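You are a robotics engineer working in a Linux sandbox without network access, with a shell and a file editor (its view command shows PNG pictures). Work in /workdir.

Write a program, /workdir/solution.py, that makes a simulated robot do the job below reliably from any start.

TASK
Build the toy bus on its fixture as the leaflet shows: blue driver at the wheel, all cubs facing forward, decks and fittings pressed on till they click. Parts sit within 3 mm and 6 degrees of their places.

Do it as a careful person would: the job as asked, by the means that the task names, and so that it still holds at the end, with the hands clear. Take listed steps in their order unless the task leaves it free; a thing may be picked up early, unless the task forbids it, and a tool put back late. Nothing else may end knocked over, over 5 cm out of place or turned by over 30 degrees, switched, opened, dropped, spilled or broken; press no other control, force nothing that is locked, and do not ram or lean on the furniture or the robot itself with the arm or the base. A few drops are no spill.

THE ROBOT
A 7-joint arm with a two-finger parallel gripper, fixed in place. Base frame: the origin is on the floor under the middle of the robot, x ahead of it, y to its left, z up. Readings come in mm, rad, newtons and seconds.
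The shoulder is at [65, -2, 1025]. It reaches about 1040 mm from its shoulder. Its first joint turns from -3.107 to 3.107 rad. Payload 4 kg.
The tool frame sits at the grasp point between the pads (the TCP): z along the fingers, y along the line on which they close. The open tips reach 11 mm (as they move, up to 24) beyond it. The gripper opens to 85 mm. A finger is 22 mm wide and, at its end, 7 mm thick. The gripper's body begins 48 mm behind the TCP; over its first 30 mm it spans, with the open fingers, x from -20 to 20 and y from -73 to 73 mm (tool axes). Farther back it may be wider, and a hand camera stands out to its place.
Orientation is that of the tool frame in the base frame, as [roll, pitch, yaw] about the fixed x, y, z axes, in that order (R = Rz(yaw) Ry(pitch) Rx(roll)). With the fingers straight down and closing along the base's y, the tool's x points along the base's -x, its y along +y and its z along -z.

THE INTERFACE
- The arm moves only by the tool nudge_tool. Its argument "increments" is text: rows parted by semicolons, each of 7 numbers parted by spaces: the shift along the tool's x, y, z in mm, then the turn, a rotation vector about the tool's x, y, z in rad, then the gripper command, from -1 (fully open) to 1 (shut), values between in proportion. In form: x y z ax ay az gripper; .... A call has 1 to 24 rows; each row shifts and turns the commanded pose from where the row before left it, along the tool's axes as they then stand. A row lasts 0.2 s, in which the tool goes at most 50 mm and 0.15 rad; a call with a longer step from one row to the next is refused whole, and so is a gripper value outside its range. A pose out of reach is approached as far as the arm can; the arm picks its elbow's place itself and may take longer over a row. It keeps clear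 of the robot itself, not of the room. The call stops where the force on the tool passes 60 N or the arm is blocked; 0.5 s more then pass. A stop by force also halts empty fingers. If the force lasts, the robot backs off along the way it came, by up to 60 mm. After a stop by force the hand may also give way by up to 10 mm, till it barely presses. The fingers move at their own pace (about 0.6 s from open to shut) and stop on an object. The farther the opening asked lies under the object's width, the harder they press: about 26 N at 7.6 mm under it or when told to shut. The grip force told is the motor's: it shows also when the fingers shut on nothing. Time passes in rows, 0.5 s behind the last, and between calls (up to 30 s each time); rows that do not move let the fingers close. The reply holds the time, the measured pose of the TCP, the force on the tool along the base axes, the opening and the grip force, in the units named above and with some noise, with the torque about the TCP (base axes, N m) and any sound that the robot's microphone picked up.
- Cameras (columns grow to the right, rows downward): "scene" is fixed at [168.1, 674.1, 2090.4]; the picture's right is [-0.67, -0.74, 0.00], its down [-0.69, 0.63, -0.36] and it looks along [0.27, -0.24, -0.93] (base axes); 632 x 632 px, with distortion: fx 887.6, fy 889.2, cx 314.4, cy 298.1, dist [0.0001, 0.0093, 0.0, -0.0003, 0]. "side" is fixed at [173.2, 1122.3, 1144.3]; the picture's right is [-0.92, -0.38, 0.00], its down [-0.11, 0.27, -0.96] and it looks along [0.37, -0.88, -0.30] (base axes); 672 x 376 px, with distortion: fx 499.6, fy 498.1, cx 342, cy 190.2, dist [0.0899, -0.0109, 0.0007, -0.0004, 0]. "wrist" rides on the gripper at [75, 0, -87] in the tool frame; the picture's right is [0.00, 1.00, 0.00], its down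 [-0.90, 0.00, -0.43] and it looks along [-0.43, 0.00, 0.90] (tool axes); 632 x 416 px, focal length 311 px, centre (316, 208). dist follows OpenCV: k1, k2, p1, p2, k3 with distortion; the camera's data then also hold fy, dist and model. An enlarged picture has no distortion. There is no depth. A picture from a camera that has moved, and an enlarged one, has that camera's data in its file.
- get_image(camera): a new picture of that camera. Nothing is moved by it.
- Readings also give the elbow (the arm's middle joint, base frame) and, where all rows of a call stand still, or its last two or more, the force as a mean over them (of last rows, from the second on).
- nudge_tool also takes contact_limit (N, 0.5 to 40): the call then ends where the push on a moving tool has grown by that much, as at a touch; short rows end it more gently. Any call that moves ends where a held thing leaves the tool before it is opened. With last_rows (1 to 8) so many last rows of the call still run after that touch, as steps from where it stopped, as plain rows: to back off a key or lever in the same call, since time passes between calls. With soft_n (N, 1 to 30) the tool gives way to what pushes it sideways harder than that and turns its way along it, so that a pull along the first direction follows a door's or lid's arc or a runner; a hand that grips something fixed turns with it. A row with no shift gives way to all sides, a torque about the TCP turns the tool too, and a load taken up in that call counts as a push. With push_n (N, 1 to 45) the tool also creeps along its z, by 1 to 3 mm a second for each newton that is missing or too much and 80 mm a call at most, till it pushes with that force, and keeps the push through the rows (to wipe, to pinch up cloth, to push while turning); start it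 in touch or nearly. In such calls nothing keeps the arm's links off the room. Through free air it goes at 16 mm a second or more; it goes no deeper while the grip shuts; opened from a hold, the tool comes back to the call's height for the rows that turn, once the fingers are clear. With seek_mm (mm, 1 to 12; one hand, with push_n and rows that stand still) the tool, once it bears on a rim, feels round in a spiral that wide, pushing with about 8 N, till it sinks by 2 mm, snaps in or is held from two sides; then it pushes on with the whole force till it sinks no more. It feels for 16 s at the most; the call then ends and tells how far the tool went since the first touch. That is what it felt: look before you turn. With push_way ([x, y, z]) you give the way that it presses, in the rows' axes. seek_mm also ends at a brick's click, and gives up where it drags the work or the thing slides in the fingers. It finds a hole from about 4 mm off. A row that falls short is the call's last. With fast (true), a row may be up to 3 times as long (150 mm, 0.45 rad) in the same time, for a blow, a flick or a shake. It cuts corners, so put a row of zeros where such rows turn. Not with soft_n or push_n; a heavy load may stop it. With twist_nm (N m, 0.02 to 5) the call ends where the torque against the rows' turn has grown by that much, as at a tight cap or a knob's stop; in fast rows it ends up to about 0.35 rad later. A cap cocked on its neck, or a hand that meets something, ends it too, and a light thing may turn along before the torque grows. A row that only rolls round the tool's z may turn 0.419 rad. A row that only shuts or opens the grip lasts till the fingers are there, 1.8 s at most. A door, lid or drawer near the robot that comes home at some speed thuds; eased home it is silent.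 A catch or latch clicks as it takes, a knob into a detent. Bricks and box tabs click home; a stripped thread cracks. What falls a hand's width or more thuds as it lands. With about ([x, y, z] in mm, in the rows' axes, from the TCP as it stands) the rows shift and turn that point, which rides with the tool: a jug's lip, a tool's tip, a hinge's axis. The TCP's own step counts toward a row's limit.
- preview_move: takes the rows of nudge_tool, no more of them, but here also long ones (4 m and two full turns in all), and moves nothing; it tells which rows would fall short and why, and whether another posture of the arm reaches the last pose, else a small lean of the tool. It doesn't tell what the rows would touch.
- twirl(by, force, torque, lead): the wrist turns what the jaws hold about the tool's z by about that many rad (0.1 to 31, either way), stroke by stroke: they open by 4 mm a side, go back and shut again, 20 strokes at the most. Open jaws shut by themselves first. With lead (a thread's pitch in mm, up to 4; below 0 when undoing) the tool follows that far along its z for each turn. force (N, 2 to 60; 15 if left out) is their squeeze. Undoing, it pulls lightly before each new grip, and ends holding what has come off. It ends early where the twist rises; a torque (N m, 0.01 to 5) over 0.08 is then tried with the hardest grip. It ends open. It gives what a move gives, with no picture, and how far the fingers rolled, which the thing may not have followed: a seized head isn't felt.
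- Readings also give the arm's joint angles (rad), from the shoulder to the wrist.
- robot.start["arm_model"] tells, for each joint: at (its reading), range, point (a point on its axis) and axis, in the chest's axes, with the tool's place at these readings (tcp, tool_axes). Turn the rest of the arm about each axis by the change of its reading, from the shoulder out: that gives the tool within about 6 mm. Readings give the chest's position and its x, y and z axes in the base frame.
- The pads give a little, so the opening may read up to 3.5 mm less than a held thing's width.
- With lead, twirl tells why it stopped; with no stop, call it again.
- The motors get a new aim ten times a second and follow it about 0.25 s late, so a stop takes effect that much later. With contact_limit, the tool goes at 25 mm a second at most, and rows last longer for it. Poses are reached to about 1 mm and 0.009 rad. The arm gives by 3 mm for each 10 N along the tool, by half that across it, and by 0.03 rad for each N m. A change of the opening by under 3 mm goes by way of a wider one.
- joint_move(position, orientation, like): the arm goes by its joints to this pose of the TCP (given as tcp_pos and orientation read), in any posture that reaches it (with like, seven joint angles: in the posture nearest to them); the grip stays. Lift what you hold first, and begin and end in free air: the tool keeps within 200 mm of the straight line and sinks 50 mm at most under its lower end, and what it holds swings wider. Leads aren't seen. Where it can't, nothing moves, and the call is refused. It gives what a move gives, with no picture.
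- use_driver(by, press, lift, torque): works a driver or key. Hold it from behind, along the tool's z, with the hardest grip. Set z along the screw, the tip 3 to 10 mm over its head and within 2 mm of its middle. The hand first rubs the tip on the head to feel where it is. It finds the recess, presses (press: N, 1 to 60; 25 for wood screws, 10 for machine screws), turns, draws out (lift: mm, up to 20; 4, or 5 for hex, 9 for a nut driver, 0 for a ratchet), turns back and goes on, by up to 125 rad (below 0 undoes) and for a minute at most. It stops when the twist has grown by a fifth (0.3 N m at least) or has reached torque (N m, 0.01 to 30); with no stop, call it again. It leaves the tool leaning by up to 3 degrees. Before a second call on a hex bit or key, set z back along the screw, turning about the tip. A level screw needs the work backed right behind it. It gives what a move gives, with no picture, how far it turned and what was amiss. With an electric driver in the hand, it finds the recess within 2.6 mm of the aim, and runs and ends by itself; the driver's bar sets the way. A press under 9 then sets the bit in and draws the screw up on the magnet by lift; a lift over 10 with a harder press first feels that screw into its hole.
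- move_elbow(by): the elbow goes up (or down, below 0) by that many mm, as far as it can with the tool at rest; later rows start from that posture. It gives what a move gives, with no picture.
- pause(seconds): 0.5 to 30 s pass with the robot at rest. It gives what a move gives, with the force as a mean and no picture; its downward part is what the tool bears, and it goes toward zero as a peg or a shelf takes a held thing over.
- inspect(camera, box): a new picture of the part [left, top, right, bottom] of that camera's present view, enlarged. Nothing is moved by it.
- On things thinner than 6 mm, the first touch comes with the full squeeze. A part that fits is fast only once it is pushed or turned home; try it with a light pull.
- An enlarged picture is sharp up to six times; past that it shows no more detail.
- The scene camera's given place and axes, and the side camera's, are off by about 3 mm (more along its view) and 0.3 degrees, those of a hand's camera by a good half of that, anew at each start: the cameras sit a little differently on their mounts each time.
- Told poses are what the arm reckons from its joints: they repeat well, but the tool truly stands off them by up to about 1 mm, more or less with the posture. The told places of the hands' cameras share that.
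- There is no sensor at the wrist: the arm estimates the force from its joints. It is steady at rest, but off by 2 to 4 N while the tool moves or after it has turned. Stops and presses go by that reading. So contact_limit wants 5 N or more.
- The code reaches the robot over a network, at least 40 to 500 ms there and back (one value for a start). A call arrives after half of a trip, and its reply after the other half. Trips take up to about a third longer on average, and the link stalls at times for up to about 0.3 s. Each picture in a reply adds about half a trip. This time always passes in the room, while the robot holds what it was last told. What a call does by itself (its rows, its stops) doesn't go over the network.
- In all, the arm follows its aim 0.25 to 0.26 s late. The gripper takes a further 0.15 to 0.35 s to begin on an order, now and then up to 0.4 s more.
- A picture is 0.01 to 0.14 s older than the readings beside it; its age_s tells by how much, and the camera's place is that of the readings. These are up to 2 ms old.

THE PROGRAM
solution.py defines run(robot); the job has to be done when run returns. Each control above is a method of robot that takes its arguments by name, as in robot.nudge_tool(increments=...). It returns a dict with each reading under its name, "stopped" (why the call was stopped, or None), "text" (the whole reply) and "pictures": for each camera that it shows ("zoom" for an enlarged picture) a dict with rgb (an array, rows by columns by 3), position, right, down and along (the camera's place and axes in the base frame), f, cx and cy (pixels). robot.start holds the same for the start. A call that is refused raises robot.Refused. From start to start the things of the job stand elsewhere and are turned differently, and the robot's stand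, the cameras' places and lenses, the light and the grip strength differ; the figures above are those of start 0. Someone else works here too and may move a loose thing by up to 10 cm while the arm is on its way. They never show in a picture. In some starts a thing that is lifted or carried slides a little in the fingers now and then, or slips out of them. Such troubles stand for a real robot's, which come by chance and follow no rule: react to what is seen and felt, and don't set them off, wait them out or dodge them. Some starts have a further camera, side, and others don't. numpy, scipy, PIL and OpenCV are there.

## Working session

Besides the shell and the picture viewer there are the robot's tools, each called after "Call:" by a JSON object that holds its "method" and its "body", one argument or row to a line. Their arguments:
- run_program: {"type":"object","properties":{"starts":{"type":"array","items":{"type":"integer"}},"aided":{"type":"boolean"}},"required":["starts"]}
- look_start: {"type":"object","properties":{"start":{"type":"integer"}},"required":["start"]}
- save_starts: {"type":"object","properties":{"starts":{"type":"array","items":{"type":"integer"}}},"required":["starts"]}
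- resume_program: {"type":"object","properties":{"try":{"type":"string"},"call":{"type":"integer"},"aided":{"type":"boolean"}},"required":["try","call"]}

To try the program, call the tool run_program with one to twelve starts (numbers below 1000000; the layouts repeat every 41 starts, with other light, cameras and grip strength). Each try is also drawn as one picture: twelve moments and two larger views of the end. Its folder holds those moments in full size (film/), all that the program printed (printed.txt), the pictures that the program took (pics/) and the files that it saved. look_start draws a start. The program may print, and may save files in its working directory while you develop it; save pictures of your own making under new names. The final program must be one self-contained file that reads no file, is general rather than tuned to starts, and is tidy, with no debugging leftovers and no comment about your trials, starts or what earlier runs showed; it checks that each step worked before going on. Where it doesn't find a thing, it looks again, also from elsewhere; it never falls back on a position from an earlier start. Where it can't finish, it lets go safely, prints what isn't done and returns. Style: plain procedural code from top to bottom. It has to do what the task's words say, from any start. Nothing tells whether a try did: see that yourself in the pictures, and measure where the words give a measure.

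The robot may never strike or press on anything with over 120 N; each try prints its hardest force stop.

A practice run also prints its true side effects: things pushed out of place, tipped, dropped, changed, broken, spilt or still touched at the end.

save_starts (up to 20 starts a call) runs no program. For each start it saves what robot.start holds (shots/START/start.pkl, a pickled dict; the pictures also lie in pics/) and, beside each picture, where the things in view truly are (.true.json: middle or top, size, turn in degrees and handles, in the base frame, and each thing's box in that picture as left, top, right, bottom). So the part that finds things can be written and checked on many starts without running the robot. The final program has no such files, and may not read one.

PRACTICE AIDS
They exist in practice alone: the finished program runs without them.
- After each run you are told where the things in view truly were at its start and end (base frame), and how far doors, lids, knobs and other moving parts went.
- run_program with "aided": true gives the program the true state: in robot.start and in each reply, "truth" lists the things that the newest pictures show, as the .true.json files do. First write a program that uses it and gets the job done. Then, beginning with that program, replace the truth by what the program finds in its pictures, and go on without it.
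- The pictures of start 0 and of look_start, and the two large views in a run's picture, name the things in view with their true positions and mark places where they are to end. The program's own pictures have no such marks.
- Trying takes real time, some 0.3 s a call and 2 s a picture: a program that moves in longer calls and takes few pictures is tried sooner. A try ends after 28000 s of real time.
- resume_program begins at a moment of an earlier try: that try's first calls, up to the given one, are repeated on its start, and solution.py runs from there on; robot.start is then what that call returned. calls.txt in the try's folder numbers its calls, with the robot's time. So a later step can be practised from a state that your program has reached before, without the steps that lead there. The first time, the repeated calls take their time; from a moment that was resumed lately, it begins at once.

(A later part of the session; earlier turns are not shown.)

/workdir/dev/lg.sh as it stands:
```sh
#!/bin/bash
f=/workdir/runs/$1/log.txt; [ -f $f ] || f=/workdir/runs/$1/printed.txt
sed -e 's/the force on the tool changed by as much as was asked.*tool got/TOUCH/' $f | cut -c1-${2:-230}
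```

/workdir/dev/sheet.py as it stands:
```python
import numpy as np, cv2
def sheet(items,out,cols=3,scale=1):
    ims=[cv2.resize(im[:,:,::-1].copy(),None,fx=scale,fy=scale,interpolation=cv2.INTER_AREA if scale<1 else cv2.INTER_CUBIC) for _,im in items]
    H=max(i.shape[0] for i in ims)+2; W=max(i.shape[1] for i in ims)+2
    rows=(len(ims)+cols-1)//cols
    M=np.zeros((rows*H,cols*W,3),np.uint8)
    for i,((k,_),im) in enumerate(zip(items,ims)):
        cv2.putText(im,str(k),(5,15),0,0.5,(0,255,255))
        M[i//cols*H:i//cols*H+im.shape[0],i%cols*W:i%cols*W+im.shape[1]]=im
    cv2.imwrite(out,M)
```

Call:
{"method": "run_program", "body": {
  "starts": [20,21,22,23,24,25,26,27,28,1,12,14]
}}

```text
start 20: the program ran to its end; ended at 1175 s after 625 calls; force stops 0; side effects: none; picture: runs/015_start20/film.png
truly, at the start (base frame, mm): bus chassis middle [453.0, 589.0, 750.0], turned -88.0 degrees; ballast weight middle [648.0, 325.0, 746.0], turned 42.0 degrees; wheel set middle [465.0, 136.0, 763.0], turned -90.0 degrees; wheel set middle [465.0, 74.0, 763.0], turned -90.0 degrees; windscreen middle [384.0, 506.0, 755.0], turned 25.0 degrees; blue driver cub middle [710.0, 310.0, 761.0], turned 64.0 degrees; green passenger cub middle [562.0, 189.0, 761.0], turned -174.0 degrees; green passenger cub middle [583.0, 118.0, 761.0], turned 10.0 degrees; orange passenger cub middle [690.0, 256.0, 761.0], turned -59.0 degrees; orange passenger cub middle [636.0, 187.0, 761.0], turned -137.0 degrees; orange passenger cub middle [628.0, 251.0, 761.0], turned -65.0 degrees; lower deck middle [533.0, 646.0, 759.0], turned -89.0 degrees; steering wheel middle [467.0, 432.0, 748.0], turned -106.0 degrees; deck pillar middle [531.0, 471.0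, 765.0], turned 24.0 degrees; deck pillar middle [484.0, 370.0, 765.0], turned 49.0 degrees; deck pillar middle [533.0, -35.0, 765.0], turned -158.0 degrees
truly, at the end (base frame, mm): bus chassis middle [551.0, 340.0, 766.0], turned -90.0 degrees; ballast weight middle [551.0, 340.0, 770.0], turned 91.0 degrees; wheel set middle [551.0, 392.0, 771.0], turned -90.0 degrees; wheel set middle [552.0, 288.0, 771.0], turned -90.0 degrees; windscreen middle [384.0, 506.0, 755.0], turned 25.0 degrees; blue driver cub middle [550.0, 322.0, 803.0], turned -1.0 degrees; green passenger cub middle [550.0, 392.0, 803.0], turned 0.0 degrees; green passenger cub middle [551.0, 357.0, 803.0], turned -1.0 degrees; orange passenger cub middle [690.0, 256.0, 761.0], turned -59.0 degrees; orange passenger cub middle [636.0, 187.0, 761.0], turned -137.0 degrees; orange passenger cub middle [628.0, 251.0, 761.0], turned -65.0 degrees; lower deck middle [551.0, 340.0, 783.0], turned -90.0 degrees; steering wheel middle [551.0, 299.0, 802.0], turned 150.0 degrees; deck pillar middle [569.0, 416.0, 819.0], turned -4.0 degrees; deck pillar middle [531.0, 416.0, 819.0], turned 140.0 degrees; deck pillar middle [570.0, 296.0, 819.0], turned -123.0 degrees
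[546] Setback: the upper deck stopped the fingers on their way down
[560] STOCK call 547 - 560 lacking {} gone [] new ['upper deck [702, 605, 741] 0.75']
[571] Setback: the upper deck stopped the fingers on their way down
[585] STOCK call 572 - 585 lacking {} gone [] new ['upper deck [702, 605, 741] 0.75']
[596] Setback: the upper deck stopped the fingers on their way down
[611] STOCK call 597 - 611 lacking {} gone [] new ['upper deck [702, 605, 741] 0.75']
[621] Setback: the upper deck stopped the fingers on their way down
[625] Not done: upper deck, windscreen, cub, cub, cub
[625] END pics 184 t=1174 cpu 98

start 21: the program ran to its end; ended at 1387 s after 695 calls; force stops 0; side effects: none; picture: runs/015_start21/film.png
truly, at the start (base frame, mm): bus chassis middle [436.0, 363.0, 750.0], turned -99.0 degrees; ballast weight middle [425.0, 232.0, 746.0], turned 106.0 degrees; wheel set middle [465.0, -14.0, 763.0], turned -90.0 degrees; wheel set middle [465.0, -76.0, 763.0], turned -90.0 degrees; windscreen middle [385.0, 484.0, 755.0], turned 40.0 degrees; blue driver cub middle [617.0, 255.0, 761.0], turned -47.0 degrees; green passenger cub middle [671.0, 252.0, 761.0], turned 23.0 degrees; green passenger cub middle [665.0, 86.0, 761.0], turned 53.0 degrees; orange passenger cub middle [570.0, -4.0, 761.0], turned 75.0 degrees; orange passenger cub middle [661.0, -39.0, 761.0], turned 114.0 degrees; orange passenger cub middle [662.0, 30.0, 761.0], turned -147.0 degrees; lower deck middle [537.0, 430.0, 759.0], turned -94.0 degrees; steering wheel middle [458.0, 168.0, 748.0], turned 92.0 degrees; deck pillar middle [523.0, 309.0, 765.0], turned -120.0 degrees; deck pillar middle [644.0, -124.0, 765.0], turned -7.0 degrees; deck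 pillar middle [529.0, 53.0, 765.0], turned -115.0 degrees
truly, at the end (base frame, mm): bus chassis middle [551.0, 190.0, 766.0], turned -90.0 degrees; ballast weight middle [551.0, 191.0, 770.0], turned 90.0 degrees; wheel set middle [551.0, 242.0, 771.0], turned 90.0 degrees; wheel set middle [551.0, 138.0, 771.0], turned 90.0 degrees; windscreen middle [551.0, 160.0, 859.0], turned 90.0 degrees; blue driver cub middle [551.0, 172.0, 803.0], turned 1.0 degrees; green passenger cub middle [550.0, 241.0, 803.0], turned 0.0 degrees; green passenger cub middle [550.0, 207.0, 803.0], turned 0.0 degrees; orange passenger cub middle [550.0, 245.0, 861.0], turned 0.0 degrees; orange passenger cub middle [551.0, 179.0, 861.0], turned 0.0 degrees; orange passenger cub middle [550.0, 212.0, 861.0], turned 0.0 degrees; lower deck middle [551.0, 190.0, 783.0], turned -90.0 degrees; steering wheel middle [551.0, 149.0, 802.0], turned 150.0 degrees; deck pillar middle [531.0, 266.0, 819.0], turned 149.0 degrees; deck pillar middle [532.0, 146.0, 819.0], turned -30.0 degrees; deck pillar middle [569.0, 266.0, 819.0], turned -116.0 degrees
[695] The bus is built.
[695] END pics 188 t=1387 cpu 132

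start 22: the program ran to its end; ended at 1404 s after 741 calls; force stops 0; side effects: none; picture: runs/015_start22/film.png
truly, at the start (base frame, mm): bus chassis middle [348.0, 370.0, 750.0], turned 83.0 degrees; ballast weight middle [242.0, 523.0, 746.0], turned -144.0 degrees; wheel set middle [365.0, 36.0, 763.0], turned -90.0 degrees; wheel set middle [365.0, -26.0, 763.0], turned -90.0 degrees; windscreen middle [361.0, 234.0, 755.0], turned 137.0 degrees; blue driver cub middle [520.0, 359.0, 761.0], turned 58.0 degrees; green passenger cub middle [546.0, 249.0, 761.0], turned 46.0 degrees; green passenger cub middle [606.0, 277.0, 761.0], turned -82.0 degrees; orange passenger cub middle [517.0, 141.0, 761.0], turned -57.0 degrees; orange passenger cub middle [593.0, 101.0, 761.0], turned -53.0 degrees; orange passenger cub middle [533.0, 73.0, 761.0], turned -170.0 degrees; lower deck middle [449.0, 474.0, 759.0], turned -92.0 degrees; steering wheel middle [273.0, 307.0, 748.0], turned 157.0 degrees; deck pillar middle [249.0, 123.0, 765.0], turned 122.0 degrees; deck pillar middle [538.0, -61.0, 765.0], turned 150.0 degrees; deck pillar middle [554.0, 197.0, 765.0], turned 28.0 degrees
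truly, at the end (base frame, mm): bus chassis middle [450.0, 240.0, 766.0], turned -90.0 degrees; ballast weight middle [450.0, 240.0, 770.0], turned -90.0 degrees; wheel set middle [450.0, 292.0, 771.0], turned -90.0 degrees; wheel set middle [450.0, 188.0, 771.0], turned 90.0 degrees; windscreen middle [451.0, 209.0, 859.0], turned 90.0 degrees; blue driver cub middle [450.0, 222.0, 803.0], turned 0.0 degrees; green passenger cub middle [451.0, 292.0, 803.0], turned 0.0 degrees; green passenger cub middle [450.0, 256.0, 803.0], turned -1.0 degrees; orange passenger cub middle [450.0, 295.0, 861.0], turned 0.0 degrees; orange passenger cub middle [450.0, 228.0, 861.0], turned 0.0 degrees; orange passenger cub middle [450.0, 261.0, 861.0], turned -1.0 degrees; lower deck middle [450.0, 240.0, 783.0], turned -90.0 degrees; steering wheel middle [451.0, 199.0, 802.0], turned 148.0 degrees; deck pillar middle [432.0, 196.0, 819.0], turned 108.0 degrees; deck pillar middle [470.0, 196.0, 819.0], turned 175.0 degrees; deck pillar middle [431.0, 316.0, 819.0], turned 85.0 degrees
[83] Setback: the arm was stopped in row 12: the held thing left the tool; the commanded pose is now the measured one
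[96] STOCK call 85 - 96 lacking {} gone [] new ['ballast [348, 427, 740] 0.87']
[741] The bus is built.
[741] END pics 207 t=1404 cpu 159

start 23: the program ran to its end; ended at 1397 s after 783 calls; force stops 0; side effects: none; picture: runs/015_start23/film.png
truly, at the start (base frame, mm): bus chassis middle [440.0, 674.0, 750.0], turned -77.0 degrees; ballast weight middle [600.0, 514.0, 746.0], turned 86.0 degrees; wheel set middle [465.0, 136.0, 763.0], turned -90.0 degrees; wheel set middle [465.0, 74.0, 763.0], turned -90.0 degrees; windscreen middle [626.0, 352.0, 755.0], turned -120.0 degrees; blue driver cub middle [627.0, 402.0, 761.0], turned 110.0 degrees; green passenger cub middle [613.0, 194.0, 761.0], turned 22.0 degrees; green passenger cub middle [682.0, 355.0, 761.0], turned 105.0 degrees; orange passenger cub middle [736.0, 174.0, 761.0], turned 36.0 degrees; orange passenger cub middle [609.0, 93.0, 761.0], turned -91.0 degrees; orange passenger cub middle [657.0, 24.0, 761.0], turned -91.0 degrees; lower deck middle [534.0, 606.0, 759.0], turned -93.0 degrees; steering wheel middle [425.0, 364.0, 748.0], turned 11.0 degrees; deck pillar middle [452.0, 262.0, 765.0], turned -61.0 degrees; deck pillar middle [533.0, 141.0, 765.0], turned -12.0 degrees; deck pillar middle [335.0, 203.0, 765.0], turned 166.0 degrees
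truly, at the end (base frame, mm): bus chassis middle [551.0, 340.0, 766.0], turned -90.0 degrees; ballast weight middle [550.0, 340.0, 770.0], turned 91.0 degrees; wheel set middle [551.0, 392.0, 771.0], turned -90.0 degrees; wheel set middle [551.0, 288.0, 771.0], turned -90.0 degrees; windscreen middle [551.0, 310.0, 859.0], turned 90.0 degrees; blue driver cub middle [551.0, 322.0, 803.0], turned 0.0 degrees; green passenger cub middle [551.0, 357.0, 803.0], turned -1.0 degrees; green passenger cub middle [551.0, 392.0, 803.0], turned -1.0 degrees; orange passenger cub middle [550.0, 395.0, 861.0], turned 0.0 degrees; orange passenger cub middle [550.0, 362.0, 861.0], turned -3.0 degrees; orange passenger cub middle [551.0, 329.0, 861.0], turned 1.0 degrees; lower deck middle [551.0, 340.0, 783.0], turned -90.0 degrees; steering wheel middle [551.0, 299.0, 802.0], turned -90.0 degrees; deck pillar middle [531.0, 416.0, 819.0], turned -64.0 degrees; deck pillar middle [569.0, 416.0, 819.0], turned 11.0 degrees; deck pillar middle [532.0, 296.0, 819.0], turned -133.0 degrees
[378] Setback: the flower has been moved
[390] STOCK call 379 - 390 lacking {} gone [] new ['flower [342, 1, 740] 0.82']
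[783] The bus is built.
[783] END pics 212 t=1397 cpu 132

start 24: the program ran to its end; ended at 1379 s after 682 calls; force stops 0; side effects: none; picture: runs/015_start24/film.png
truly, at the start (base frame, mm): bus chassis middle [394.0, 284.0, 750.0], turned 38.0 degrees; ballast weight middle [343.0, 113.0, 746.0], turned -129.0 degrees; wheel set middle [465.0, -64.0, 763.0], turned -90.0 degrees; wheel set middle [465.0, -126.0, 763.0], turned -90.0 degrees; windscreen middle [639.0, 47.0, 755.0], turned 17.0 degrees; blue driver cub middle [625.0, 204.0, 761.0], turned 38.0 degrees; green passenger cub middle [645.0, 126.0, 761.0], turned 117.0 degrees; green passenger cub middle [688.0, 78.0, 761.0], turned -100.0 degrees; orange passenger cub middle [579.0, -4.0, 761.0], turned 126.0 degrees; orange passenger cub middle [693.0, -67.0, 761.0], turned 117.0 degrees; orange passenger cub middle [687.0, -125.0, 761.0], turned 125.0 degrees; lower deck middle [545.0, 415.0, 759.0], turned -90.0 degrees; steering wheel middle [533.0, 285.0, 748.0], turned 24.0 degrees; deck pillar middle [420.0, 99.0, 765.0], turned -112.0 degrees; deck pillar middle [646.0, -80.0, 765.0], turned -93.0 degrees; deck pillar middle [633.0, -43.0, 765.0], turned 177.0 degrees
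truly, at the end (base frame, mm): bus chassis middle [550.0, 140.0, 766.0], turned -90.0 degrees; ballast weight middle [550.0, 141.0, 770.0], turned -90.0 degrees; wheel set middle [549.0, 192.0, 771.0], turned 90.0 degrees; wheel set middle [550.0, 88.0, 771.0], turned 91.0 degrees; windscreen middle [550.0, 110.0, 859.0], turned 90.0 degrees; blue driver cub middle [550.0, 121.0, 803.0], turned 0.0 degrees; green passenger cub middle [549.0, 192.0, 803.0], turned 0.0 degrees; green passenger cub middle [550.0, 157.0, 803.0], turned 0.0 degrees; orange passenger cub middle [550.0, 194.0, 861.0], turned 0.0 degrees; orange passenger cub middle [550.0, 162.0, 861.0], turned 0.0 degrees; orange passenger cub middle [549.0, 129.0, 861.0], turned 1.0 degrees; lower deck middle [550.0, 140.0, 783.0], turned -90.0 degrees; steering wheel middle [550.0, 99.0, 802.0], turned -89.0 degrees; deck pillar middle [531.0, 216.0, 819.0], turned -171.0 degrees; deck pillar middle [531.0, 96.0, 819.0], turned -124.0 degrees; deck pillar middle [569.0, 216.0, 819.0], turned -159.0 degrees
[682] The bus is built.
[682] END pics 188 t=1378 cpu 129

start 25: the program ran to its end; ended at 1244 s after 708 calls; force stops 0; side effects: none; picture: runs/015_start25/film.png
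truly, at the start (base frame, mm): bus chassis middle [387.0, 363.0, 750.0], turned -71.0 degrees; ballast weight middle [396.0, 107.0, 746.0], turned -65.0 degrees; wheel set middle [465.0, -14.0, 763.0], turned -90.0 degrees; wheel set middle [465.0, -76.0, 763.0], turned -90.0 degrees; windscreen middle [353.0, 235.0, 755.0], turned 120.0 degrees; blue driver cub middle [661.0, 256.0, 761.0], turned -4.0 degrees; green passenger cub middle [721.0, 185.0, 761.0], turned -5.0 degrees; green passenger cub middle [623.0, 170.0, 761.0], turned -109.0 degrees; orange passenger cub middle [664.0, 104.0, 761.0], turned -161.0 degrees; orange passenger cub middle [573.0, -83.0, 761.0], turned 105.0 degrees; orange passenger cub middle [620.0, -77.0, 761.0], turned 177.0 degrees; lower deck middle [545.0, 440.0, 759.0], turned -92.0 degrees; steering wheel middle [446.0, 193.0, 748.0], turned 52.0 degrees; deck pillar middle [690.0, -125.0, 765.0], turned 154.0 degrees; deck pillar middle [398.0, 208.0, 765.0], turned -135.0 degrees; deck pillar middle [665.0, 146.0, 765.0], turned -4.0 degrees
truly, at the end (base frame, mm): bus chassis middle [551.0, 190.0, 766.0], turned -90.0 degrees; ballast weight middle [551.0, 191.0, 770.0], turned -90.0 degrees; wheel set middle [551.0, 242.0, 771.0], turned 90.0 degrees; wheel set middle [551.0, 138.0, 771.0], turned 90.0 degrees; windscreen middle [550.0, 160.0, 859.0], turned 90.0 degrees; blue driver cub middle [551.0, 172.0, 803.0], turned 1.0 degrees; green passenger cub middle [550.0, 207.0, 803.0], turned 0.0 degrees; green passenger cub middle [550.0, 242.0, 803.0], turned 0.0 degrees; orange passenger cub middle [550.0, 245.0, 861.0], turned -1.0 degrees; orange passenger cub middle [550.0, 212.0, 861.0], turned 0.0 degrees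; orange passenger cub middle [551.0, 179.0, 861.0], turned -2.0 degrees; lower deck middle [551.0, 190.0, 783.0], turned -90.0 degrees; steering wheel middle [551.0, 149.0, 802.0], turned 29.0 degrees; deck pillar middle [570.0, 146.0, 819.0], turned -156.0 degrees; deck pillar middle [532.0, 146.0, 819.0], turned 167.0 degrees; deck pillar middle [531.0, 266.0, 819.0], turned -50.0 degrees
[708] The bus is built.
[708] END pics 202 t=1244 cpu 134

start 26: the program ran to its end; ended at 1523 s after 811 calls; force stops 0; side effects: none; picture: runs/015_start26/film.png
truly, at the start (base frame, mm): bus chassis middle [442.0, 658.0, 750.0], turned 84.0 degrees; ballast weight middle [665.0, 425.0, 746.0], turned 115.0 degrees; wheel set middle [465.0, 136.0, 763.0], turned -90.0 degrees; wheel set middle [465.0, 74.0, 763.0], turned -90.0 degrees; windscreen middle [475.0, 368.0, 755.0], turned -96.0 degrees; blue driver cub middle [664.0, 279.0, 761.0], turned 10.0 degrees; green passenger cub middle [717.0, 407.0, 761.0], turned 175.0 degrees; green passenger cub middle [487.0, 272.0, 761.0], turned 20.0 degrees; orange passenger cub middle [705.0, 175.0, 761.0], turned -19.0 degrees; orange passenger cub middle [628.0, 147.0, 761.0], turned -178.0 degrees; orange passenger cub middle [614.0, -4.0, 761.0], turned 176.0 degrees; lower deck middle [531.0, 565.0, 759.0], turned -83.0 degrees; steering wheel middle [438.0, 299.0, 748.0], turned 115.0 degrees; deck pillar middle [721.0, 68.0, 765.0], turned 167.0 degrees; deck pillar middle [432.0, -42.0, 765.0], turned 23.0 degrees; deck pillar middle [613.0, 397.0, 765.0], turned 91.0 degrees
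truly, at the end (base frame, mm): bus chassis middle [551.0, 340.0, 766.0], turned -90.0 degrees; ballast weight middle [551.0, 341.0, 770.0], turned 90.0 degrees; wheel set middle [551.0, 392.0, 771.0], turned -90.0 degrees; wheel set middle [551.0, 289.0, 771.0], turned -90.0 degrees; windscreen middle [551.0, 309.0, 859.0], turned -90.0 degrees; blue driver cub middle [551.0, 321.0, 803.0], turned 0.0 degrees; green passenger cub middle [551.0, 357.0, 803.0], turned 3.0 degrees; green passenger cub middle [550.0, 391.0, 803.0], turned 0.0 degrees; orange passenger cub middle [551.0, 362.0, 861.0], turned 0.0 degrees; orange passenger cub middle [551.0, 395.0, 861.0], turned -2.0 degrees; orange passenger cub middle [551.0, 329.0, 861.0], turned 0.0 degrees; lower deck middle [551.0, 340.0, 783.0], turned -90.0 degrees; steering wheel middle [551.0, 299.0, 802.0], turned 30.0 degrees; deck pillar middle [570.0, 416.0, 819.0], turned -164.0 degrees; deck pillar middle [532.0, 296.0, 819.0], turned 106.0 degrees; deck pillar middle [532.0, 416.0, 819.0], turned -63.0 degrees
[811] The bus is built.
[811] END pics 222 t=1523 cpu 187

start 27: the program ran to its end; ended at 1458 s after 765 calls; force stops 0; side effects: none; picture: runs/015_start27/film.png
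truly, at the start (base frame, mm): bus chassis middle [432.0, 460.0, 750.0], turned 64.0 degrees; ballast weight middle [356.0, 285.0, 746.0], turned -125.0 degrees; wheel set middle [465.0, 36.0, 763.0], turned -90.0 degrees; wheel set middle [465.0, -26.0, 763.0], turned -90.0 degrees; windscreen middle [659.0, 340.0, 755.0], turned 169.0 degrees; blue driver cub middle [732.0, 283.0, 761.0], turned 55.0 degrees; green passenger cub middle [654.0, 290.0, 761.0], turned -140.0 degrees; green passenger cub middle [681.0, 214.0, 761.0], turned 63.0 degrees; orange passenger cub middle [742.0, 136.0, 761.0], turned 112.0 degrees; orange passenger cub middle [666.0, 116.0, 761.0], turned -119.0 degrees; orange passenger cub middle [573.0, 19.0, 761.0], turned 26.0 degrees; lower deck middle [545.0, 490.0, 759.0], turned -92.0 degrees; steering wheel middle [474.0, 324.0, 748.0], turned 82.0 degrees; deck pillar middle [338.0, 13.0, 765.0], turned -109.0 degrees; deck pillar middle [445.0, 221.0, 765.0], turned -177.0 degrees; deck pillar middle [603.0, 118.0, 765.0], turned 64.0 degrees
truly, at the end (base frame, mm): bus chassis middle [551.0, 240.0, 766.0], turned -90.0 degrees; ballast weight middle [551.0, 240.0, 770.0], turned -90.0 degrees; wheel set middle [550.0, 292.0, 771.0], turned -90.0 degrees; wheel set middle [551.0, 188.0, 771.0], turned 90.0 degrees; windscreen middle [551.0, 209.0, 859.0], turned -89.0 degrees; blue driver cub middle [551.0, 222.0, 803.0], turned 0.0 degrees; green passenger cub middle [550.0, 292.0, 803.0], turned 1.0 degrees; green passenger cub middle [551.0, 257.0, 803.0], turned 1.0 degrees; orange passenger cub middle [551.0, 262.0, 861.0], turned -1.0 degrees; orange passenger cub middle [550.0, 295.0, 861.0], turned 1.0 degrees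; orange passenger cub middle [551.0, 229.0, 861.0], turned 0.0 degrees; lower deck middle [551.0, 240.0, 783.0], turned -90.0 degrees; steering wheel middle [551.0, 199.0, 802.0], turned 150.0 degrees; deck pillar middle [570.0, 196.0, 819.0], turned -78.0 degrees; deck pillar middle [531.0, 316.0, 819.0], turned -118.0 degrees; deck pillar middle [569.0, 316.0, 819.0], turned 100.0 degrees
[276] Setback: the cub has been moved
[288] STOCK call 277 - 288 lacking {} gone [] new ['cub [649, 296, 740] 0.77']
[765] The bus is built.
[765] END pics 213 t=1458 cpu 161

start 28: the program ran to its end; ended at 1328 s after 745 calls; force stops 0; side effects: none; picture: runs/015_start28/film.png
truly, at the start (base frame, mm): bus chassis middle [404.0, 532.0, 750.0], turned -95.0 degrees; ballast weight middle [390.0, 251.0, 746.0], turned 125.0 degrees; wheel set middle [415.0, 86.0, 763.0], turned -90.0 degrees; wheel set middle [415.0, 24.0, 763.0], turned -90.0 degrees; windscreen middle [314.0, 500.0, 755.0], turned -127.0 degrees; blue driver cub middle [665.0, 357.0, 761.0], turned -113.0 degrees; green passenger cub middle [594.0, 254.0, 761.0], turned 71.0 degrees; green passenger cub middle [573.0, 330.0, 761.0], turned 109.0 degrees; orange passenger cub middle [631.0, 210.0, 761.0], turned -174.0 degrees; orange passenger cub middle [533.0, 76.0, 761.0], turned -66.0 degrees; orange passenger cub middle [708.0, 57.0, 761.0], turned 37.0 degrees; lower deck middle [487.0, 523.0, 759.0], turned -94.0 degrees; steering wheel middle [343.0, 306.0, 748.0], turned -118.0 degrees; deck pillar middle [316.0, 76.0, 765.0], turned -141.0 degrees; deck pillar middle [734.0, -42.0, 765.0], turned -113.0 degrees; deck pillar middle [634.0, -99.0, 765.0], turned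 -114.0 degrees
truly, at the end (base frame, mm): bus chassis middle [500.0, 290.0, 766.0], turned -90.0 degrees; ballast weight middle [500.0, 290.0, 770.0], turned 91.0 degrees; wheel set middle [499.0, 343.0, 771.0], turned -90.0 degrees; wheel set middle [499.0, 239.0, 771.0], turned -90.0 degrees; windscreen middle [499.0, 260.0, 859.0], turned -90.0 degrees; blue driver cub middle [499.0, 272.0, 803.0], turned 0.0 degrees; green passenger cub middle [500.0, 306.0, 803.0], turned 0.0 degrees; green passenger cub middle [499.0, 341.0, 803.0], turned -1.0 degrees; orange passenger cub middle [499.0, 345.0, 861.0], turned 1.0 degrees; orange passenger cub middle [499.0, 312.0, 861.0], turned 0.0 degrees; orange passenger cub middle [500.0, 278.0, 861.0], turned 0.0 degrees; lower deck middle [500.0, 290.0, 783.0], turned -90.0 degrees; steering wheel middle [500.0, 249.0, 802.0], turned 151.0 degrees; deck pillar middle [518.0, 366.0, 819.0], turned -116.0 degrees; deck pillar middle [481.0, 246.0, 819.0], turned -22.0 degrees; deck pillar middle [519.0, 246.0, 819.0], turned -83.0 degrees
[182] Setback: the arm was stopped in row 2: the held thing left the tool; the commanded pose is now the measured one
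[196] STOCK call 184 - 196 lacking {} gone [] new ['lower deck [484, 520, 779] 0.52 LEAN 180']
[745] The bus is built.
[745] END pics 207 t=1328 cpu 144

start 1: the program ran to its end; ended at 1732 s after 862 calls; force stops 0; side effects: none; picture: runs/015_start1/film.png
truly, at the start (base frame, mm): bus chassis middle [334.0, 550.0, 750.0], turned 27.0 degrees; ballast weight middle [327.0, 144.0, 746.0], turned -53.0 degrees; wheel set middle [415.0, 36.0, 763.0], turned -90.0 degrees; wheel set middle [415.0, -26.0, 763.0], turned -90.0 degrees; windscreen middle [547.0, 592.0, 755.0], turned -57.0 degrees; blue driver cub middle [580.0, 329.0, 761.0], turned -105.0 degrees; green passenger cub middle [613.0, 246.0, 761.0], turned -13.0 degrees; green passenger cub middle [641.0, 148.0, 761.0], turned -35.0 degrees; orange passenger cub middle [580.0, 168.0, 761.0], turned -166.0 degrees; orange passenger cub middle [541.0, 46.0, 761.0], turned 163.0 degrees; orange passenger cub middle [595.0, -25.0, 761.0], turned 180.0 degrees; lower deck middle [468.0, 458.0, 759.0], turned -93.0 degrees; steering wheel middle [327.0, 328.0, 748.0], turned -62.0 degrees; deck pillar middle [358.0, 199.0, 765.0], turned -114.0 degrees; deck pillar middle [632.0, -110.0, 765.0], turned 166.0 degrees; deck pillar middle [489.0, -67.0, 765.0], turned 24.0 degrees
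truly, at the end (base frame, mm): bus chassis middle [500.0, 240.0, 766.0], turned -90.0 degrees; ballast weight middle [500.0, 241.0, 770.0], turned -90.0 degrees; wheel set middle [500.0, 292.0, 771.0], turned -90.0 degrees; wheel set middle [500.0, 188.0, 771.0], turned 90.0 degrees; windscreen middle [500.0, 210.0, 859.0], turned 90.0 degrees; blue driver cub middle [500.0, 222.0, 803.0], turned -1.0 degrees; green passenger cub middle [500.0, 292.0, 803.0], turned 0.0 degrees; green passenger cub middle [501.0, 257.0, 803.0], turned -2.0 degrees; orange passenger cub middle [500.0, 295.0, 861.0], turned -1.0 degrees; orange passenger cub middle [500.0, 229.0, 861.0], turned -1.0 degrees; orange passenger cub middle [500.0, 262.0, 861.0], turned -1.0 degrees; lower deck middle [500.0, 240.0, 783.0], turned -90.0 degrees; steering wheel middle [500.0, 199.0, 802.0], turned -91.0 degrees; deck pillar middle [520.0, 316.0, 819.0], turned -112.0 degrees; deck pillar middle [519.0, 196.0, 819.0], turned -139.0 degrees; deck pillar middle [481.0, 196.0, 819.0], turned 27.0 degrees
[48] Setback: the arm was stopped in row 18: the held thing left the tool; the commanded pose is now the measured one
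[61] STOCK call 50 - 61 lacking {} gone [] new ['chassis [454, 274, 750] 0.73 LEAN 10']
[403] Setback: the arm was stopped in row 2: the held thing left the tool; the commanded pose is now the measured one
[416] STOCK call 405 - 416 lacking {} gone [] new ['bonnet [302, 254, 740] 0.61']
[748] Setback: the cub doesn't sit right
[862] The bus is built.
[862] END pics 244 t=1732 cpu 205

start 12: the program ran to its end; ended at 1478 s after 796 calls; force stops 0; side effects: none; picture: runs/015_start12/film.png
truly, at the start (base frame, mm): bus chassis middle [427.0, 541.0, 750.0], turned 76.0 degrees; ballast weight middle [452.0, 301.0, 746.0], turned -52.0 degrees; wheel set middle [515.0, 86.0, 763.0], turned -90.0 degrees; wheel set middle [515.0, 24.0, 763.0], turned -90.0 degrees; windscreen middle [656.0, 559.0, 755.0], turned 166.0 degrees; blue driver cub middle [694.0, 287.0, 761.0], turned 64.0 degrees; green passenger cub middle [738.0, 378.0, 761.0], turned -45.0 degrees; green passenger cub middle [745.0, 208.0, 761.0], turned -150.0 degrees; orange passenger cub middle [692.0, 214.0, 761.0], turned 26.0 degrees; orange passenger cub middle [701.0, 99.0, 761.0], turned 29.0 degrees; orange passenger cub middle [782.0, -36.0, 761.0], turned -105.0 degrees; lower deck middle [587.0, 557.0, 759.0], turned 84.0 degrees; steering wheel middle [509.0, 340.0, 748.0], turned 91.0 degrees; deck pillar middle [728.0, 39.0, 765.0], turned 81.0 degrees; deck pillar middle [632.0, -47.0, 765.0], turned 108.0 degrees; deck pillar middle [651.0, 135.0, 765.0], turned 74.0 degrees
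truly, at the end (base frame, mm): bus chassis middle [601.0, 290.0, 766.0], turned -90.0 degrees; ballast weight middle [601.0, 291.0, 770.0], turned -90.0 degrees; wheel set middle [601.0, 343.0, 771.0], turned -89.0 degrees; wheel set middle [601.0, 239.0, 771.0], turned -90.0 degrees; windscreen middle [601.0, 260.0, 859.0], turned 91.0 degrees; blue driver cub middle [600.0, 272.0, 803.0], turned 1.0 degrees; green passenger cub middle [600.0, 342.0, 803.0], turned 0.0 degrees; green passenger cub middle [601.0, 307.0, 803.0], turned 0.0 degrees; orange passenger cub middle [600.0, 345.0, 861.0], turned 1.0 degrees; orange passenger cub middle [601.0, 312.0, 861.0], turned 3.0 degrees; orange passenger cub middle [601.0, 279.0, 861.0], turned 1.0 degrees; lower deck middle [601.0, 290.0, 783.0], turned -90.0 degrees; steering wheel middle [601.0, 249.0, 802.0], turned 28.0 degrees; deck pillar middle [619.0, 366.0, 819.0], turned 118.0 degrees; deck pillar middle [582.0, 246.0, 819.0], turned 93.0 degrees; deck pillar middle [581.0, 366.0, 819.0], turned 164.0 degrees
[796] The bus is built.
[796] END pics 210 t=1478 cpu 163

start 14: the program ran to its end; ended at 1544 s after 758 calls; force stops 0; side effects: none; picture: runs/015_start14/film.png
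truly, at the start (base frame, mm): bus chassis middle [480.0, 188.0, 750.0], turned 91.0 degrees; ballast weight middle [769.0, 279.0, 746.0], turned 65.0 degrees; wheel set middle [565.0, -14.0, 763.0], turned -90.0 degrees; wheel set middle [565.0, -76.0, 763.0], turned -90.0 degrees; windscreen middle [681.0, 360.0, 755.0], turned 35.0 degrees; blue driver cub middle [733.0, 208.0, 761.0], turned 137.0 degrees; green passenger cub middle [818.0, 245.0, 761.0], turned 81.0 degrees; green passenger cub middle [717.0, 152.0, 761.0], turned -118.0 degrees; orange passenger cub middle [718.0, 3.0, 761.0], turned -38.0 degrees; orange passenger cub middle [776.0, 75.0, 761.0], turned -10.0 degrees; orange passenger cub middle [820.0, 51.0, 761.0], turned -72.0 degrees; lower deck middle [605.0, 455.0, 759.0], turned -22.0 degrees; steering wheel middle [556.0, 150.0, 748.0], turned -93.0 degrees; deck pillar middle [757.0, -112.0, 765.0], turned 33.0 degrees; deck pillar middle [566.0, 99.0, 765.0], turned -149.0 degrees; deck pillar middle [615.0, 69.0, 765.0], turned 85.0 degrees
truly, at the end (base frame, mm): bus chassis middle [650.0, 190.0, 766.0], turned -90.0 degrees; ballast weight middle [651.0, 189.0, 770.0], turned -90.0 degrees; wheel set middle [651.0, 241.0, 771.0], turned 90.0 degrees; wheel set middle [650.0, 137.0, 771.0], turned 90.0 degrees; windscreen middle [650.0, 158.0, 859.0], turned 90.0 degrees; blue driver cub middle [650.0, 171.0, 803.0], turned -1.0 degrees; green passenger cub middle [650.0, 206.0, 803.0], turned -1.0 degrees; green passenger cub middle [650.0, 241.0, 803.0], turned -2.0 degrees; orange passenger cub middle [651.0, 211.0, 861.0], turned -1.0 degrees; orange passenger cub middle [651.0, 244.0, 861.0], turned 0.0 degrees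; orange passenger cub middle [650.0, 178.0, 861.0], turned 0.0 degrees; lower deck middle [650.0, 190.0, 783.0], turned -90.0 degrees; steering wheel middle [650.0, 149.0, 802.0], turned 149.0 degrees; deck pillar middle [631.0, 146.0, 819.0], turned -2.0 degrees; deck pillar middle [631.0, 266.0, 819.0], turned -117.0 degrees; deck pillar middle [669.0, 266.0, 819.0], turned 92.0 degrees
[758] The bus is built.
[758] END pics 203 t=1543 cpu 148
```

```bash
cd /workdir && dev/lg.sh 015_start20 220 | grep -v move_elbow | tail -50; ls runs/015_start20 runs/015_start20/pics | head -30
```

```text
  pressed 9: off [-0.25 -0.27  0.26] F [-0.3 -0.6 -0.6]
  fit[456] check_fit pillar a=0.61 d= [-0.23 -0.38  0.1   0.11 -0.12 -2.09]
STEP 13 ('pillar', None, 'lower deck', (44, -19, 30)) call 456 t=851 cpu 75
  fit[463] look_over pillar a=0.58 d= [-2.21  0.14  0.09 -0.   -0.   -1.92]
  pick pillar [364.24 109.76 741.55] yaw 0.1 lean 0 tilt 0 w 11.6 23.6 room 5.3 to [532.27 296.93 795.46] lean 0 
  fit[470] reach_for pillar a=0.62 d= [-0.19 -0.28  0.   -0.   -0.    0.  ]
  fit[474] in_hand pillar a=0.65 d= [-1.2  -0.07  2.43  0.    0.53  0.  ]
  held w=11.3 f=40.1
  fit[477] in_hand pillar a=0.68 d= [-0.17  0.03  0.41  0.    0.33  0.  ]
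    [481]  heard: snap | stopped in row 17: TOUCH tcp [532.2 296.8 846.3] w 11.3 
  pressed 9: off [-0.14 -0.25  0.59] F [-0.9  0.4  0.8]
  fit[488] check_fit pillar a=0.58 d= [-0.09 -0.43  0.11  0.11  0.02 -1.39]
STEP 14 ('pillar', None, 'lower deck', (44, 19, 30)) call 488 t=906 cpu 79
  fit[495] look_over pillar a=0.64 d= [-3.25 -0.35  0.15 -0.   -0.   -1.94]
  pick pillar [532.89 -34.3  741.61] yaw -4.7 lean 0 tilt 0 w 11.6 23.6 room 5.8 to [570.27 296.91 795.46] lean 0 
  fit[502] reach_for pillar a=0.63 d= [ 0.1  -0.04  0.   -0.   -0.   -0.  ]
  fit[506] in_hand pillar a=0.39 d= [-0.87  0.07  1.54 -0.    0.62  0.  ]
  held w=11.6 f=39.9
  fit[509] in_hand pillar a=0.53 d= [-0.49  0.09  0.76 -0.    0.17  0.  ]
    [511]  heard: snap | stopped in row 18: TOUCH tcp [569.6 296.2 845.8] w 11.6 
  pressed 9: off [ 0.13 -0.25  0.15] F [0.5 0.4 1.1]
  fit[518] check_fit pillar a=0.58 d= [-0.01 -0.49  0.33  0.06 -0.26  0.21]
STEP 15 ('upper deck', None, 'lower deck', (-16, 0, 72)) call 518 t=960 cpu 82
 check_bus call 518
  fit[524] check_fit lower deck a=0.60 d= [-0.06 -0.49  0.83  0.39  0.16  0.35]
  fit[530] check_bus cub a=0.57 d= [ 0.28 -0.2   0.79 -0.01 -0.52  1.04]
  fit[530] check_bus cub a=0.59 d= [ 0.07  0.21  0.07  2.32  0.64 -0.2 ]
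  fit[530] check_bus cub a=0.69 d= [-1.05  0.33  3.58 -0.19  0.03  1.46]
  fit[537] check_fit cub a=0.60 d= [-0.   -0.06 -0.09  0.02 -0.3   0.42]
  fit[543] look_over upper deck a=0.77 d= [-1.55  0.14 -0.04  0.   -0.   -0.02]
  RAKE upper deck [704.55 605.25 741.02] [-0.26 -0.97  0.  ] 85 [655.24  30.48 762.47  44.33  41.93 -42.92]
    [546]  stopped in row 23: TOUCH tcp [700.7 590.2 773.3] w 60.3 
!! Setback: the upper deck stopped the fingers on their way down
!! STOCK call 547 - 560 lacking {} gone [] new ['upper deck [702, 605, 741] 0.75']
  fit[568] look_over upper deck a=0.70 d= [ 2.15 -0.31  0.43  0.   -0.   -0.34]
  RAKE upper deck [704.4  605.14 741.29] [-0.26 -0.97  0.  ] 85 [655.24  30.46 762.7   44.41  41.98 -42.86]
    [571]  stopped in row 21: TOUCH tcp [699.9 588.8 773.6] w 60.3 
!! Setback: the upper deck stopped the fingers on their way down
!! STOCK call 572 - 585 lacking {} gone [] new ['upper deck [702, 605, 741] 0.75']
  fit[592] look_over upper deck a=0.71 d= [ 2.12 -0.51  0.47  0.   -0.   -0.31]
  RAKE upper deck [704.37 604.82 741.33] [-0.26 -0.97  0.  ] 85 [654.95  30.44 762.74  44.39  41.97 -42.88]
    [596]  stopped in row 23: TOUCH tcp [700.5 590.1 772.7] w 60.3 
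!! Setback: the upper deck stopped the fingers on their way down
!! STOCK call 597 - 611 lacking {} gone [] new ['upper deck [702, 605, 741] 0.75']
  fit[618] look_over upper deck a=0.69 d= [ 1.88 -0.48  0.42  0.   -0.   -0.34]
  RAKE upper deck [704.37 604.26 741.28] [-0.27 -0.96  0.  ] 85 [653.9   30.47 762.69  44.14  41.78 -43.06]
    [621]  stopped in row 22: TOUCH tcp [700.5 589.3 771.6] w 60.3 
!! Setback: the upper deck stopped the fingers on their way down
!! Not done: upper deck, windscreen, cub, cub, cub
!! END pics 184 t=1174 cpu 98
runs/015_start20:
calls.txt
dbg.pkl
film
film.png
log.txt
pics
printed.txt
solution.py

runs/015_start20/pics:
000_scene.json
000_scene.png
000_side.json
000_side.png
000_wrist.json
000_wrist.png
005_scene.json
005_scene.png
006_zoom.json
006_zoom.png
007_zoom.json
007_zoom.png
008_zoom.json
008_zoom.png
009_zoom.json
009_zoom.png
010_zoom.json
010_zoom.png
011_zoom.json
```

View /workdir/runs/015_start20/film.png

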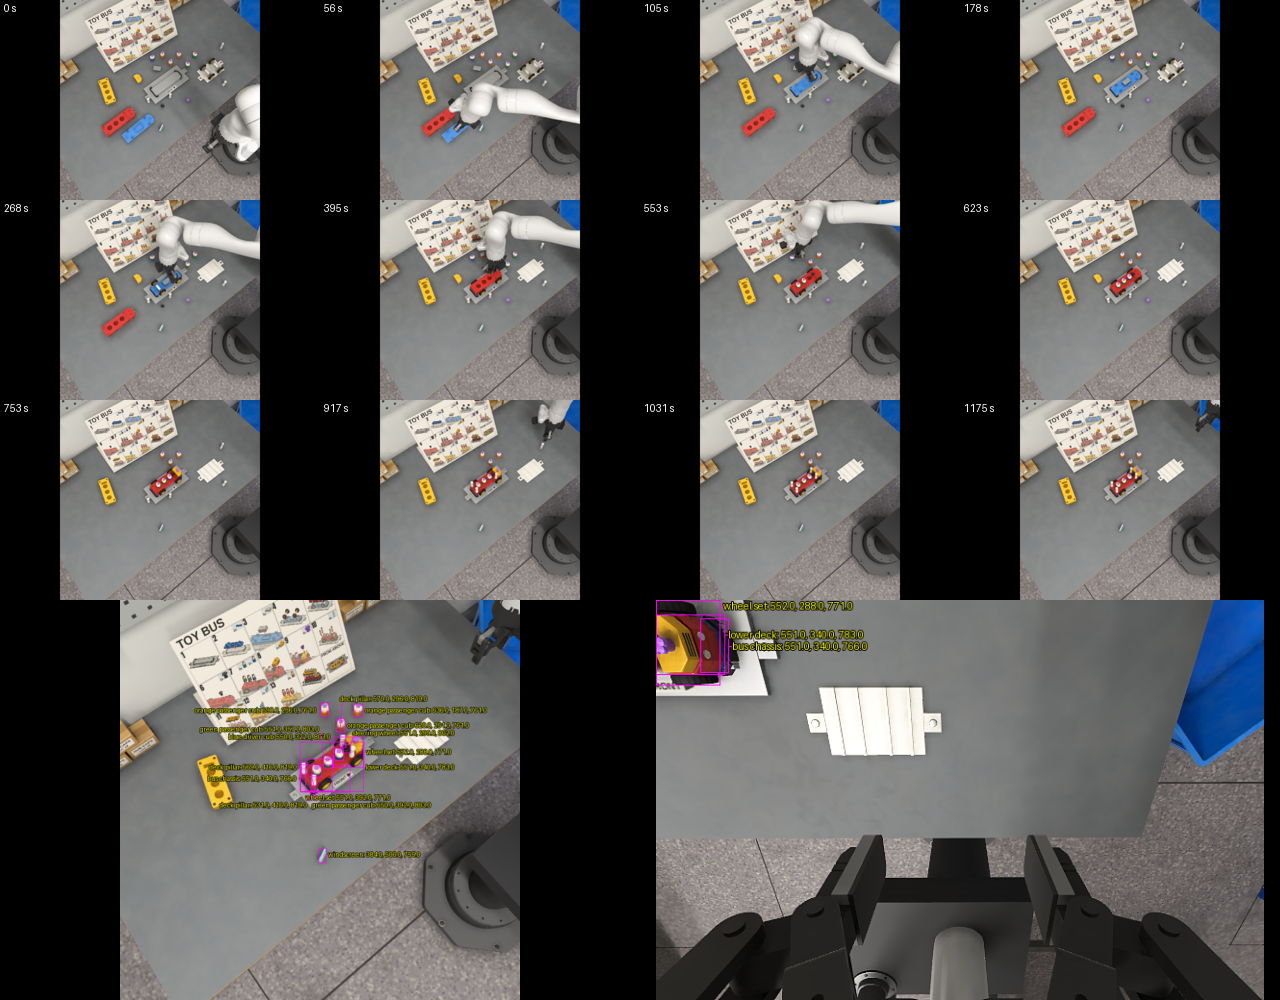

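```bash
cd /workdir && cat dev/lib1.py; cat dev/cover.py; cat dev/p0.py | head -60; cat dev/sub.py
```

```text
import copy
exec(open('/workdir/dev/v.py').read())
def restore(d,call=None):
    c=max(k for k in d['snaps'] if call is None or k<=call)
    STATE.clear(); STATE.update(copy.deepcopy(d['snaps'][c]))
    for t in STATE['things']:
        if t.get('built'): t['built']=next(s for s in STEPS if s==t['built'])
    return c
def picfiles(d): return sorted(glob.glob(d['dir']+'/pics/*.png'),key=lambda f:int(f.split('/')[-1].split('_')[0]))
def pview(f,m=np.eye(4)):
    j=json.load(open(f[:-3]+'json')); j['rgb']=cv2.imread(f)[:,:,::-1].copy(); return make_view(j,m)
def surveys(d):
    fs=picfiles(d); sc=lambda f: json.load(open(f[:-3]+'json'))['position']
    return [i for i,f in enumerate(fs[:-9]) if f.endswith('scene.png') and not f.endswith('000_scene.png') and fs[i+1].endswith('zoom.png') and np.allclose(sc(f),sc(fs[i+1]),atol=1)]
def survey_of(d,n):
    fs=picfiles(d); ss=surveys(d); k=ss[n]; whole=pview(fs[k],STATE['scene mount'])
    v=stitch([pview(f) for f in fs[k+1:k+10]],whole)
    gl=[i for i in range(3,k) if fs[i].endswith('scene.png') and i not in ss]
    if gl: v['changes']=changes(whole,pview(fs[gl[-1]],STATE['scene mount']))
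    return v
def plain_of(d):
    now=dict(STATE); c=sorted(d['snaps'])[1]; restore(d,c); th=STATE['things']; STATE.update(now)
    STATE['table view'],STATE['bare table']=find_things(survey_of(d,0) if 0 else dict(survey_of(d,0),pose=pview(picfiles(d)[surveys(d)[0]])['pose']),np.array([600,200,740]),650,th)
    STATE['table view']['pose']=pose(STATE['table view']['pose'][:3,3]+the('fixture')['T'][:3,3]-[t for t in th if t['kind']=='fixture'][0]['T'][:3,3],turn=STATE['table view']['pose'][:3,:3])
exec(open('/workdir/dev/lib1.py').read())
seed=int(sys.argv[1]); rng=np.random.default_rng(seed); OUT=[]; ACT=[]
def look_over(t): t['measured']=True
def pick(t,p): pass
def set_down(t,p):
    ACT.append('move %s->%.0f'%(t['kind'],lean_of(p['goal']))); t['T']=raised(p['goal'],-p['fall'])
def rake(t,p):
    ACT.append('rake %d'%p['length']); t['T']=come_to_rest(SHAPES[t['kind']],pose(p['way']*(p['length']-5))@t['T'],relief(others(t),STATE['table']))
    if lean_of(t['T'])<4: t['T']=pose([*t['T'][:2,3],STATE['table']],yaw_of(t['T']))
for r in sys.argv[3:]:
    d=loadlog(r); restore(d,100); plain_of(d); tv=STATE['table view'],STATE['bare table']
    for it in range(int(sys.argv[2])):
        k=rng.integers(0,20)
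        for c in sorted(d['snaps'])[2:]:
            restore(d,c)
            if STEPS.index(open_steps()[0])>=k if open_steps() else 1: break
        if not open_steps(): continue
        STATE['table view'],STATE['bare table']=tv
        step=open_steps()[0]; kind,shirt,support,place=step; th=next_part(kind,shirt)
        if not th: continue
        goal=the(support)['T']@pose(place); sh=SHAPES[kind]; ground=relief(others(th),STATE['table']); home=th['T']
        for _ in range(50):
            u=rng.uniform(0,1); p=home[:3,3]*(1-u)+goal[:3,3]*u+np.r_[rng.normal(0,30,2),0]
            R=Rotation.random(random_state=rng).as_matrix() if sh['radius']<50 else pose(yaw=yaw_of(home)*(1-u)+yaw_of(goal)*u+rng.normal(0,20))[:3,:3]
            T=come_to_rest(sh,pose(p,turn=R),ground,[0.2]*12+[0.1,0.1,0.05,0.03,0.01,0])
            T2=come_to_rest(sh,T,ground,[0.2,0.1,0.03,0])
            th['T']=righted(sh,T2)
            low=bottom_of(kind,T2)-STATE['table']
            if np.abs(untwist(inverse(T)@T2)[3:]).max()<4 and not clashes(th,others(th)) and (low<8 or sh['radius']>50 or rng.random()<0.15) and T2[0,3]>270: break
        if lean_of(th['T'])<4 and low<1.5: th['T']=pose([*th['T'][:2,3],STATE['table']],yaw_of(th['T']))
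        st=copy.deepcopy(dict(STATE,**{'table view':None,'bare table':None})); i=[t is th for t in STATE['things']].index(True)
        info='%s step %d %s rel %s lean %.0f low %.0f'%(r,STEPS.index(step),kind,apply(inverse(the('fixture')['T']),middle_of(th)).round(),lean_of(th['T']),low)
        ACT.clear(); t0=time.time(); ok=False
        for t in STATE['things']: t['measured']=True
        try:
            for n in range(7):
                if shift_one(strays()): continue
                if lean_of(th['T'])<8 and fitting_plan(th,goal,others(th)): ok=True; break
                make_way(th,goal)
        except Setback as e: ACT.append(str(e))
        print('OK  ' if ok else 'FAIL',info,ACT,'%.0fs'%(time.time()-t0),flush=True)
        if not ok: OUT.append((r,st,i,goal)); pickle.dump(OUT,open('/workdir/dev/cover%d.pkl'%seed,'wb'))
import sys,time,pickle,glob,json
for f in sorted(glob.glob('/workdir/src/*.py')): exec(open(f).read())
np.set_printoptions(precision=2,suppress=True,linewidth=160)
sys.path.insert(0,'/workdir/dev')
from sheet import sheet
def sub(f,a,b):
    f='/workdir/src/'+f; s=open(f).read(); assert s.count(a)==1,(f,a,s.count(a)); open(f,'w').write(s.replace(a,b))

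def cut(f,start,end,new):
    f='/workdir/src/'+f; s=open(f).read(); assert s.count(start)==1,(f,start); a=s.index(start); b=s.index(end,a+1) if end else len(s); open(f,'w').write(s[:a]+new+s[b:])
```

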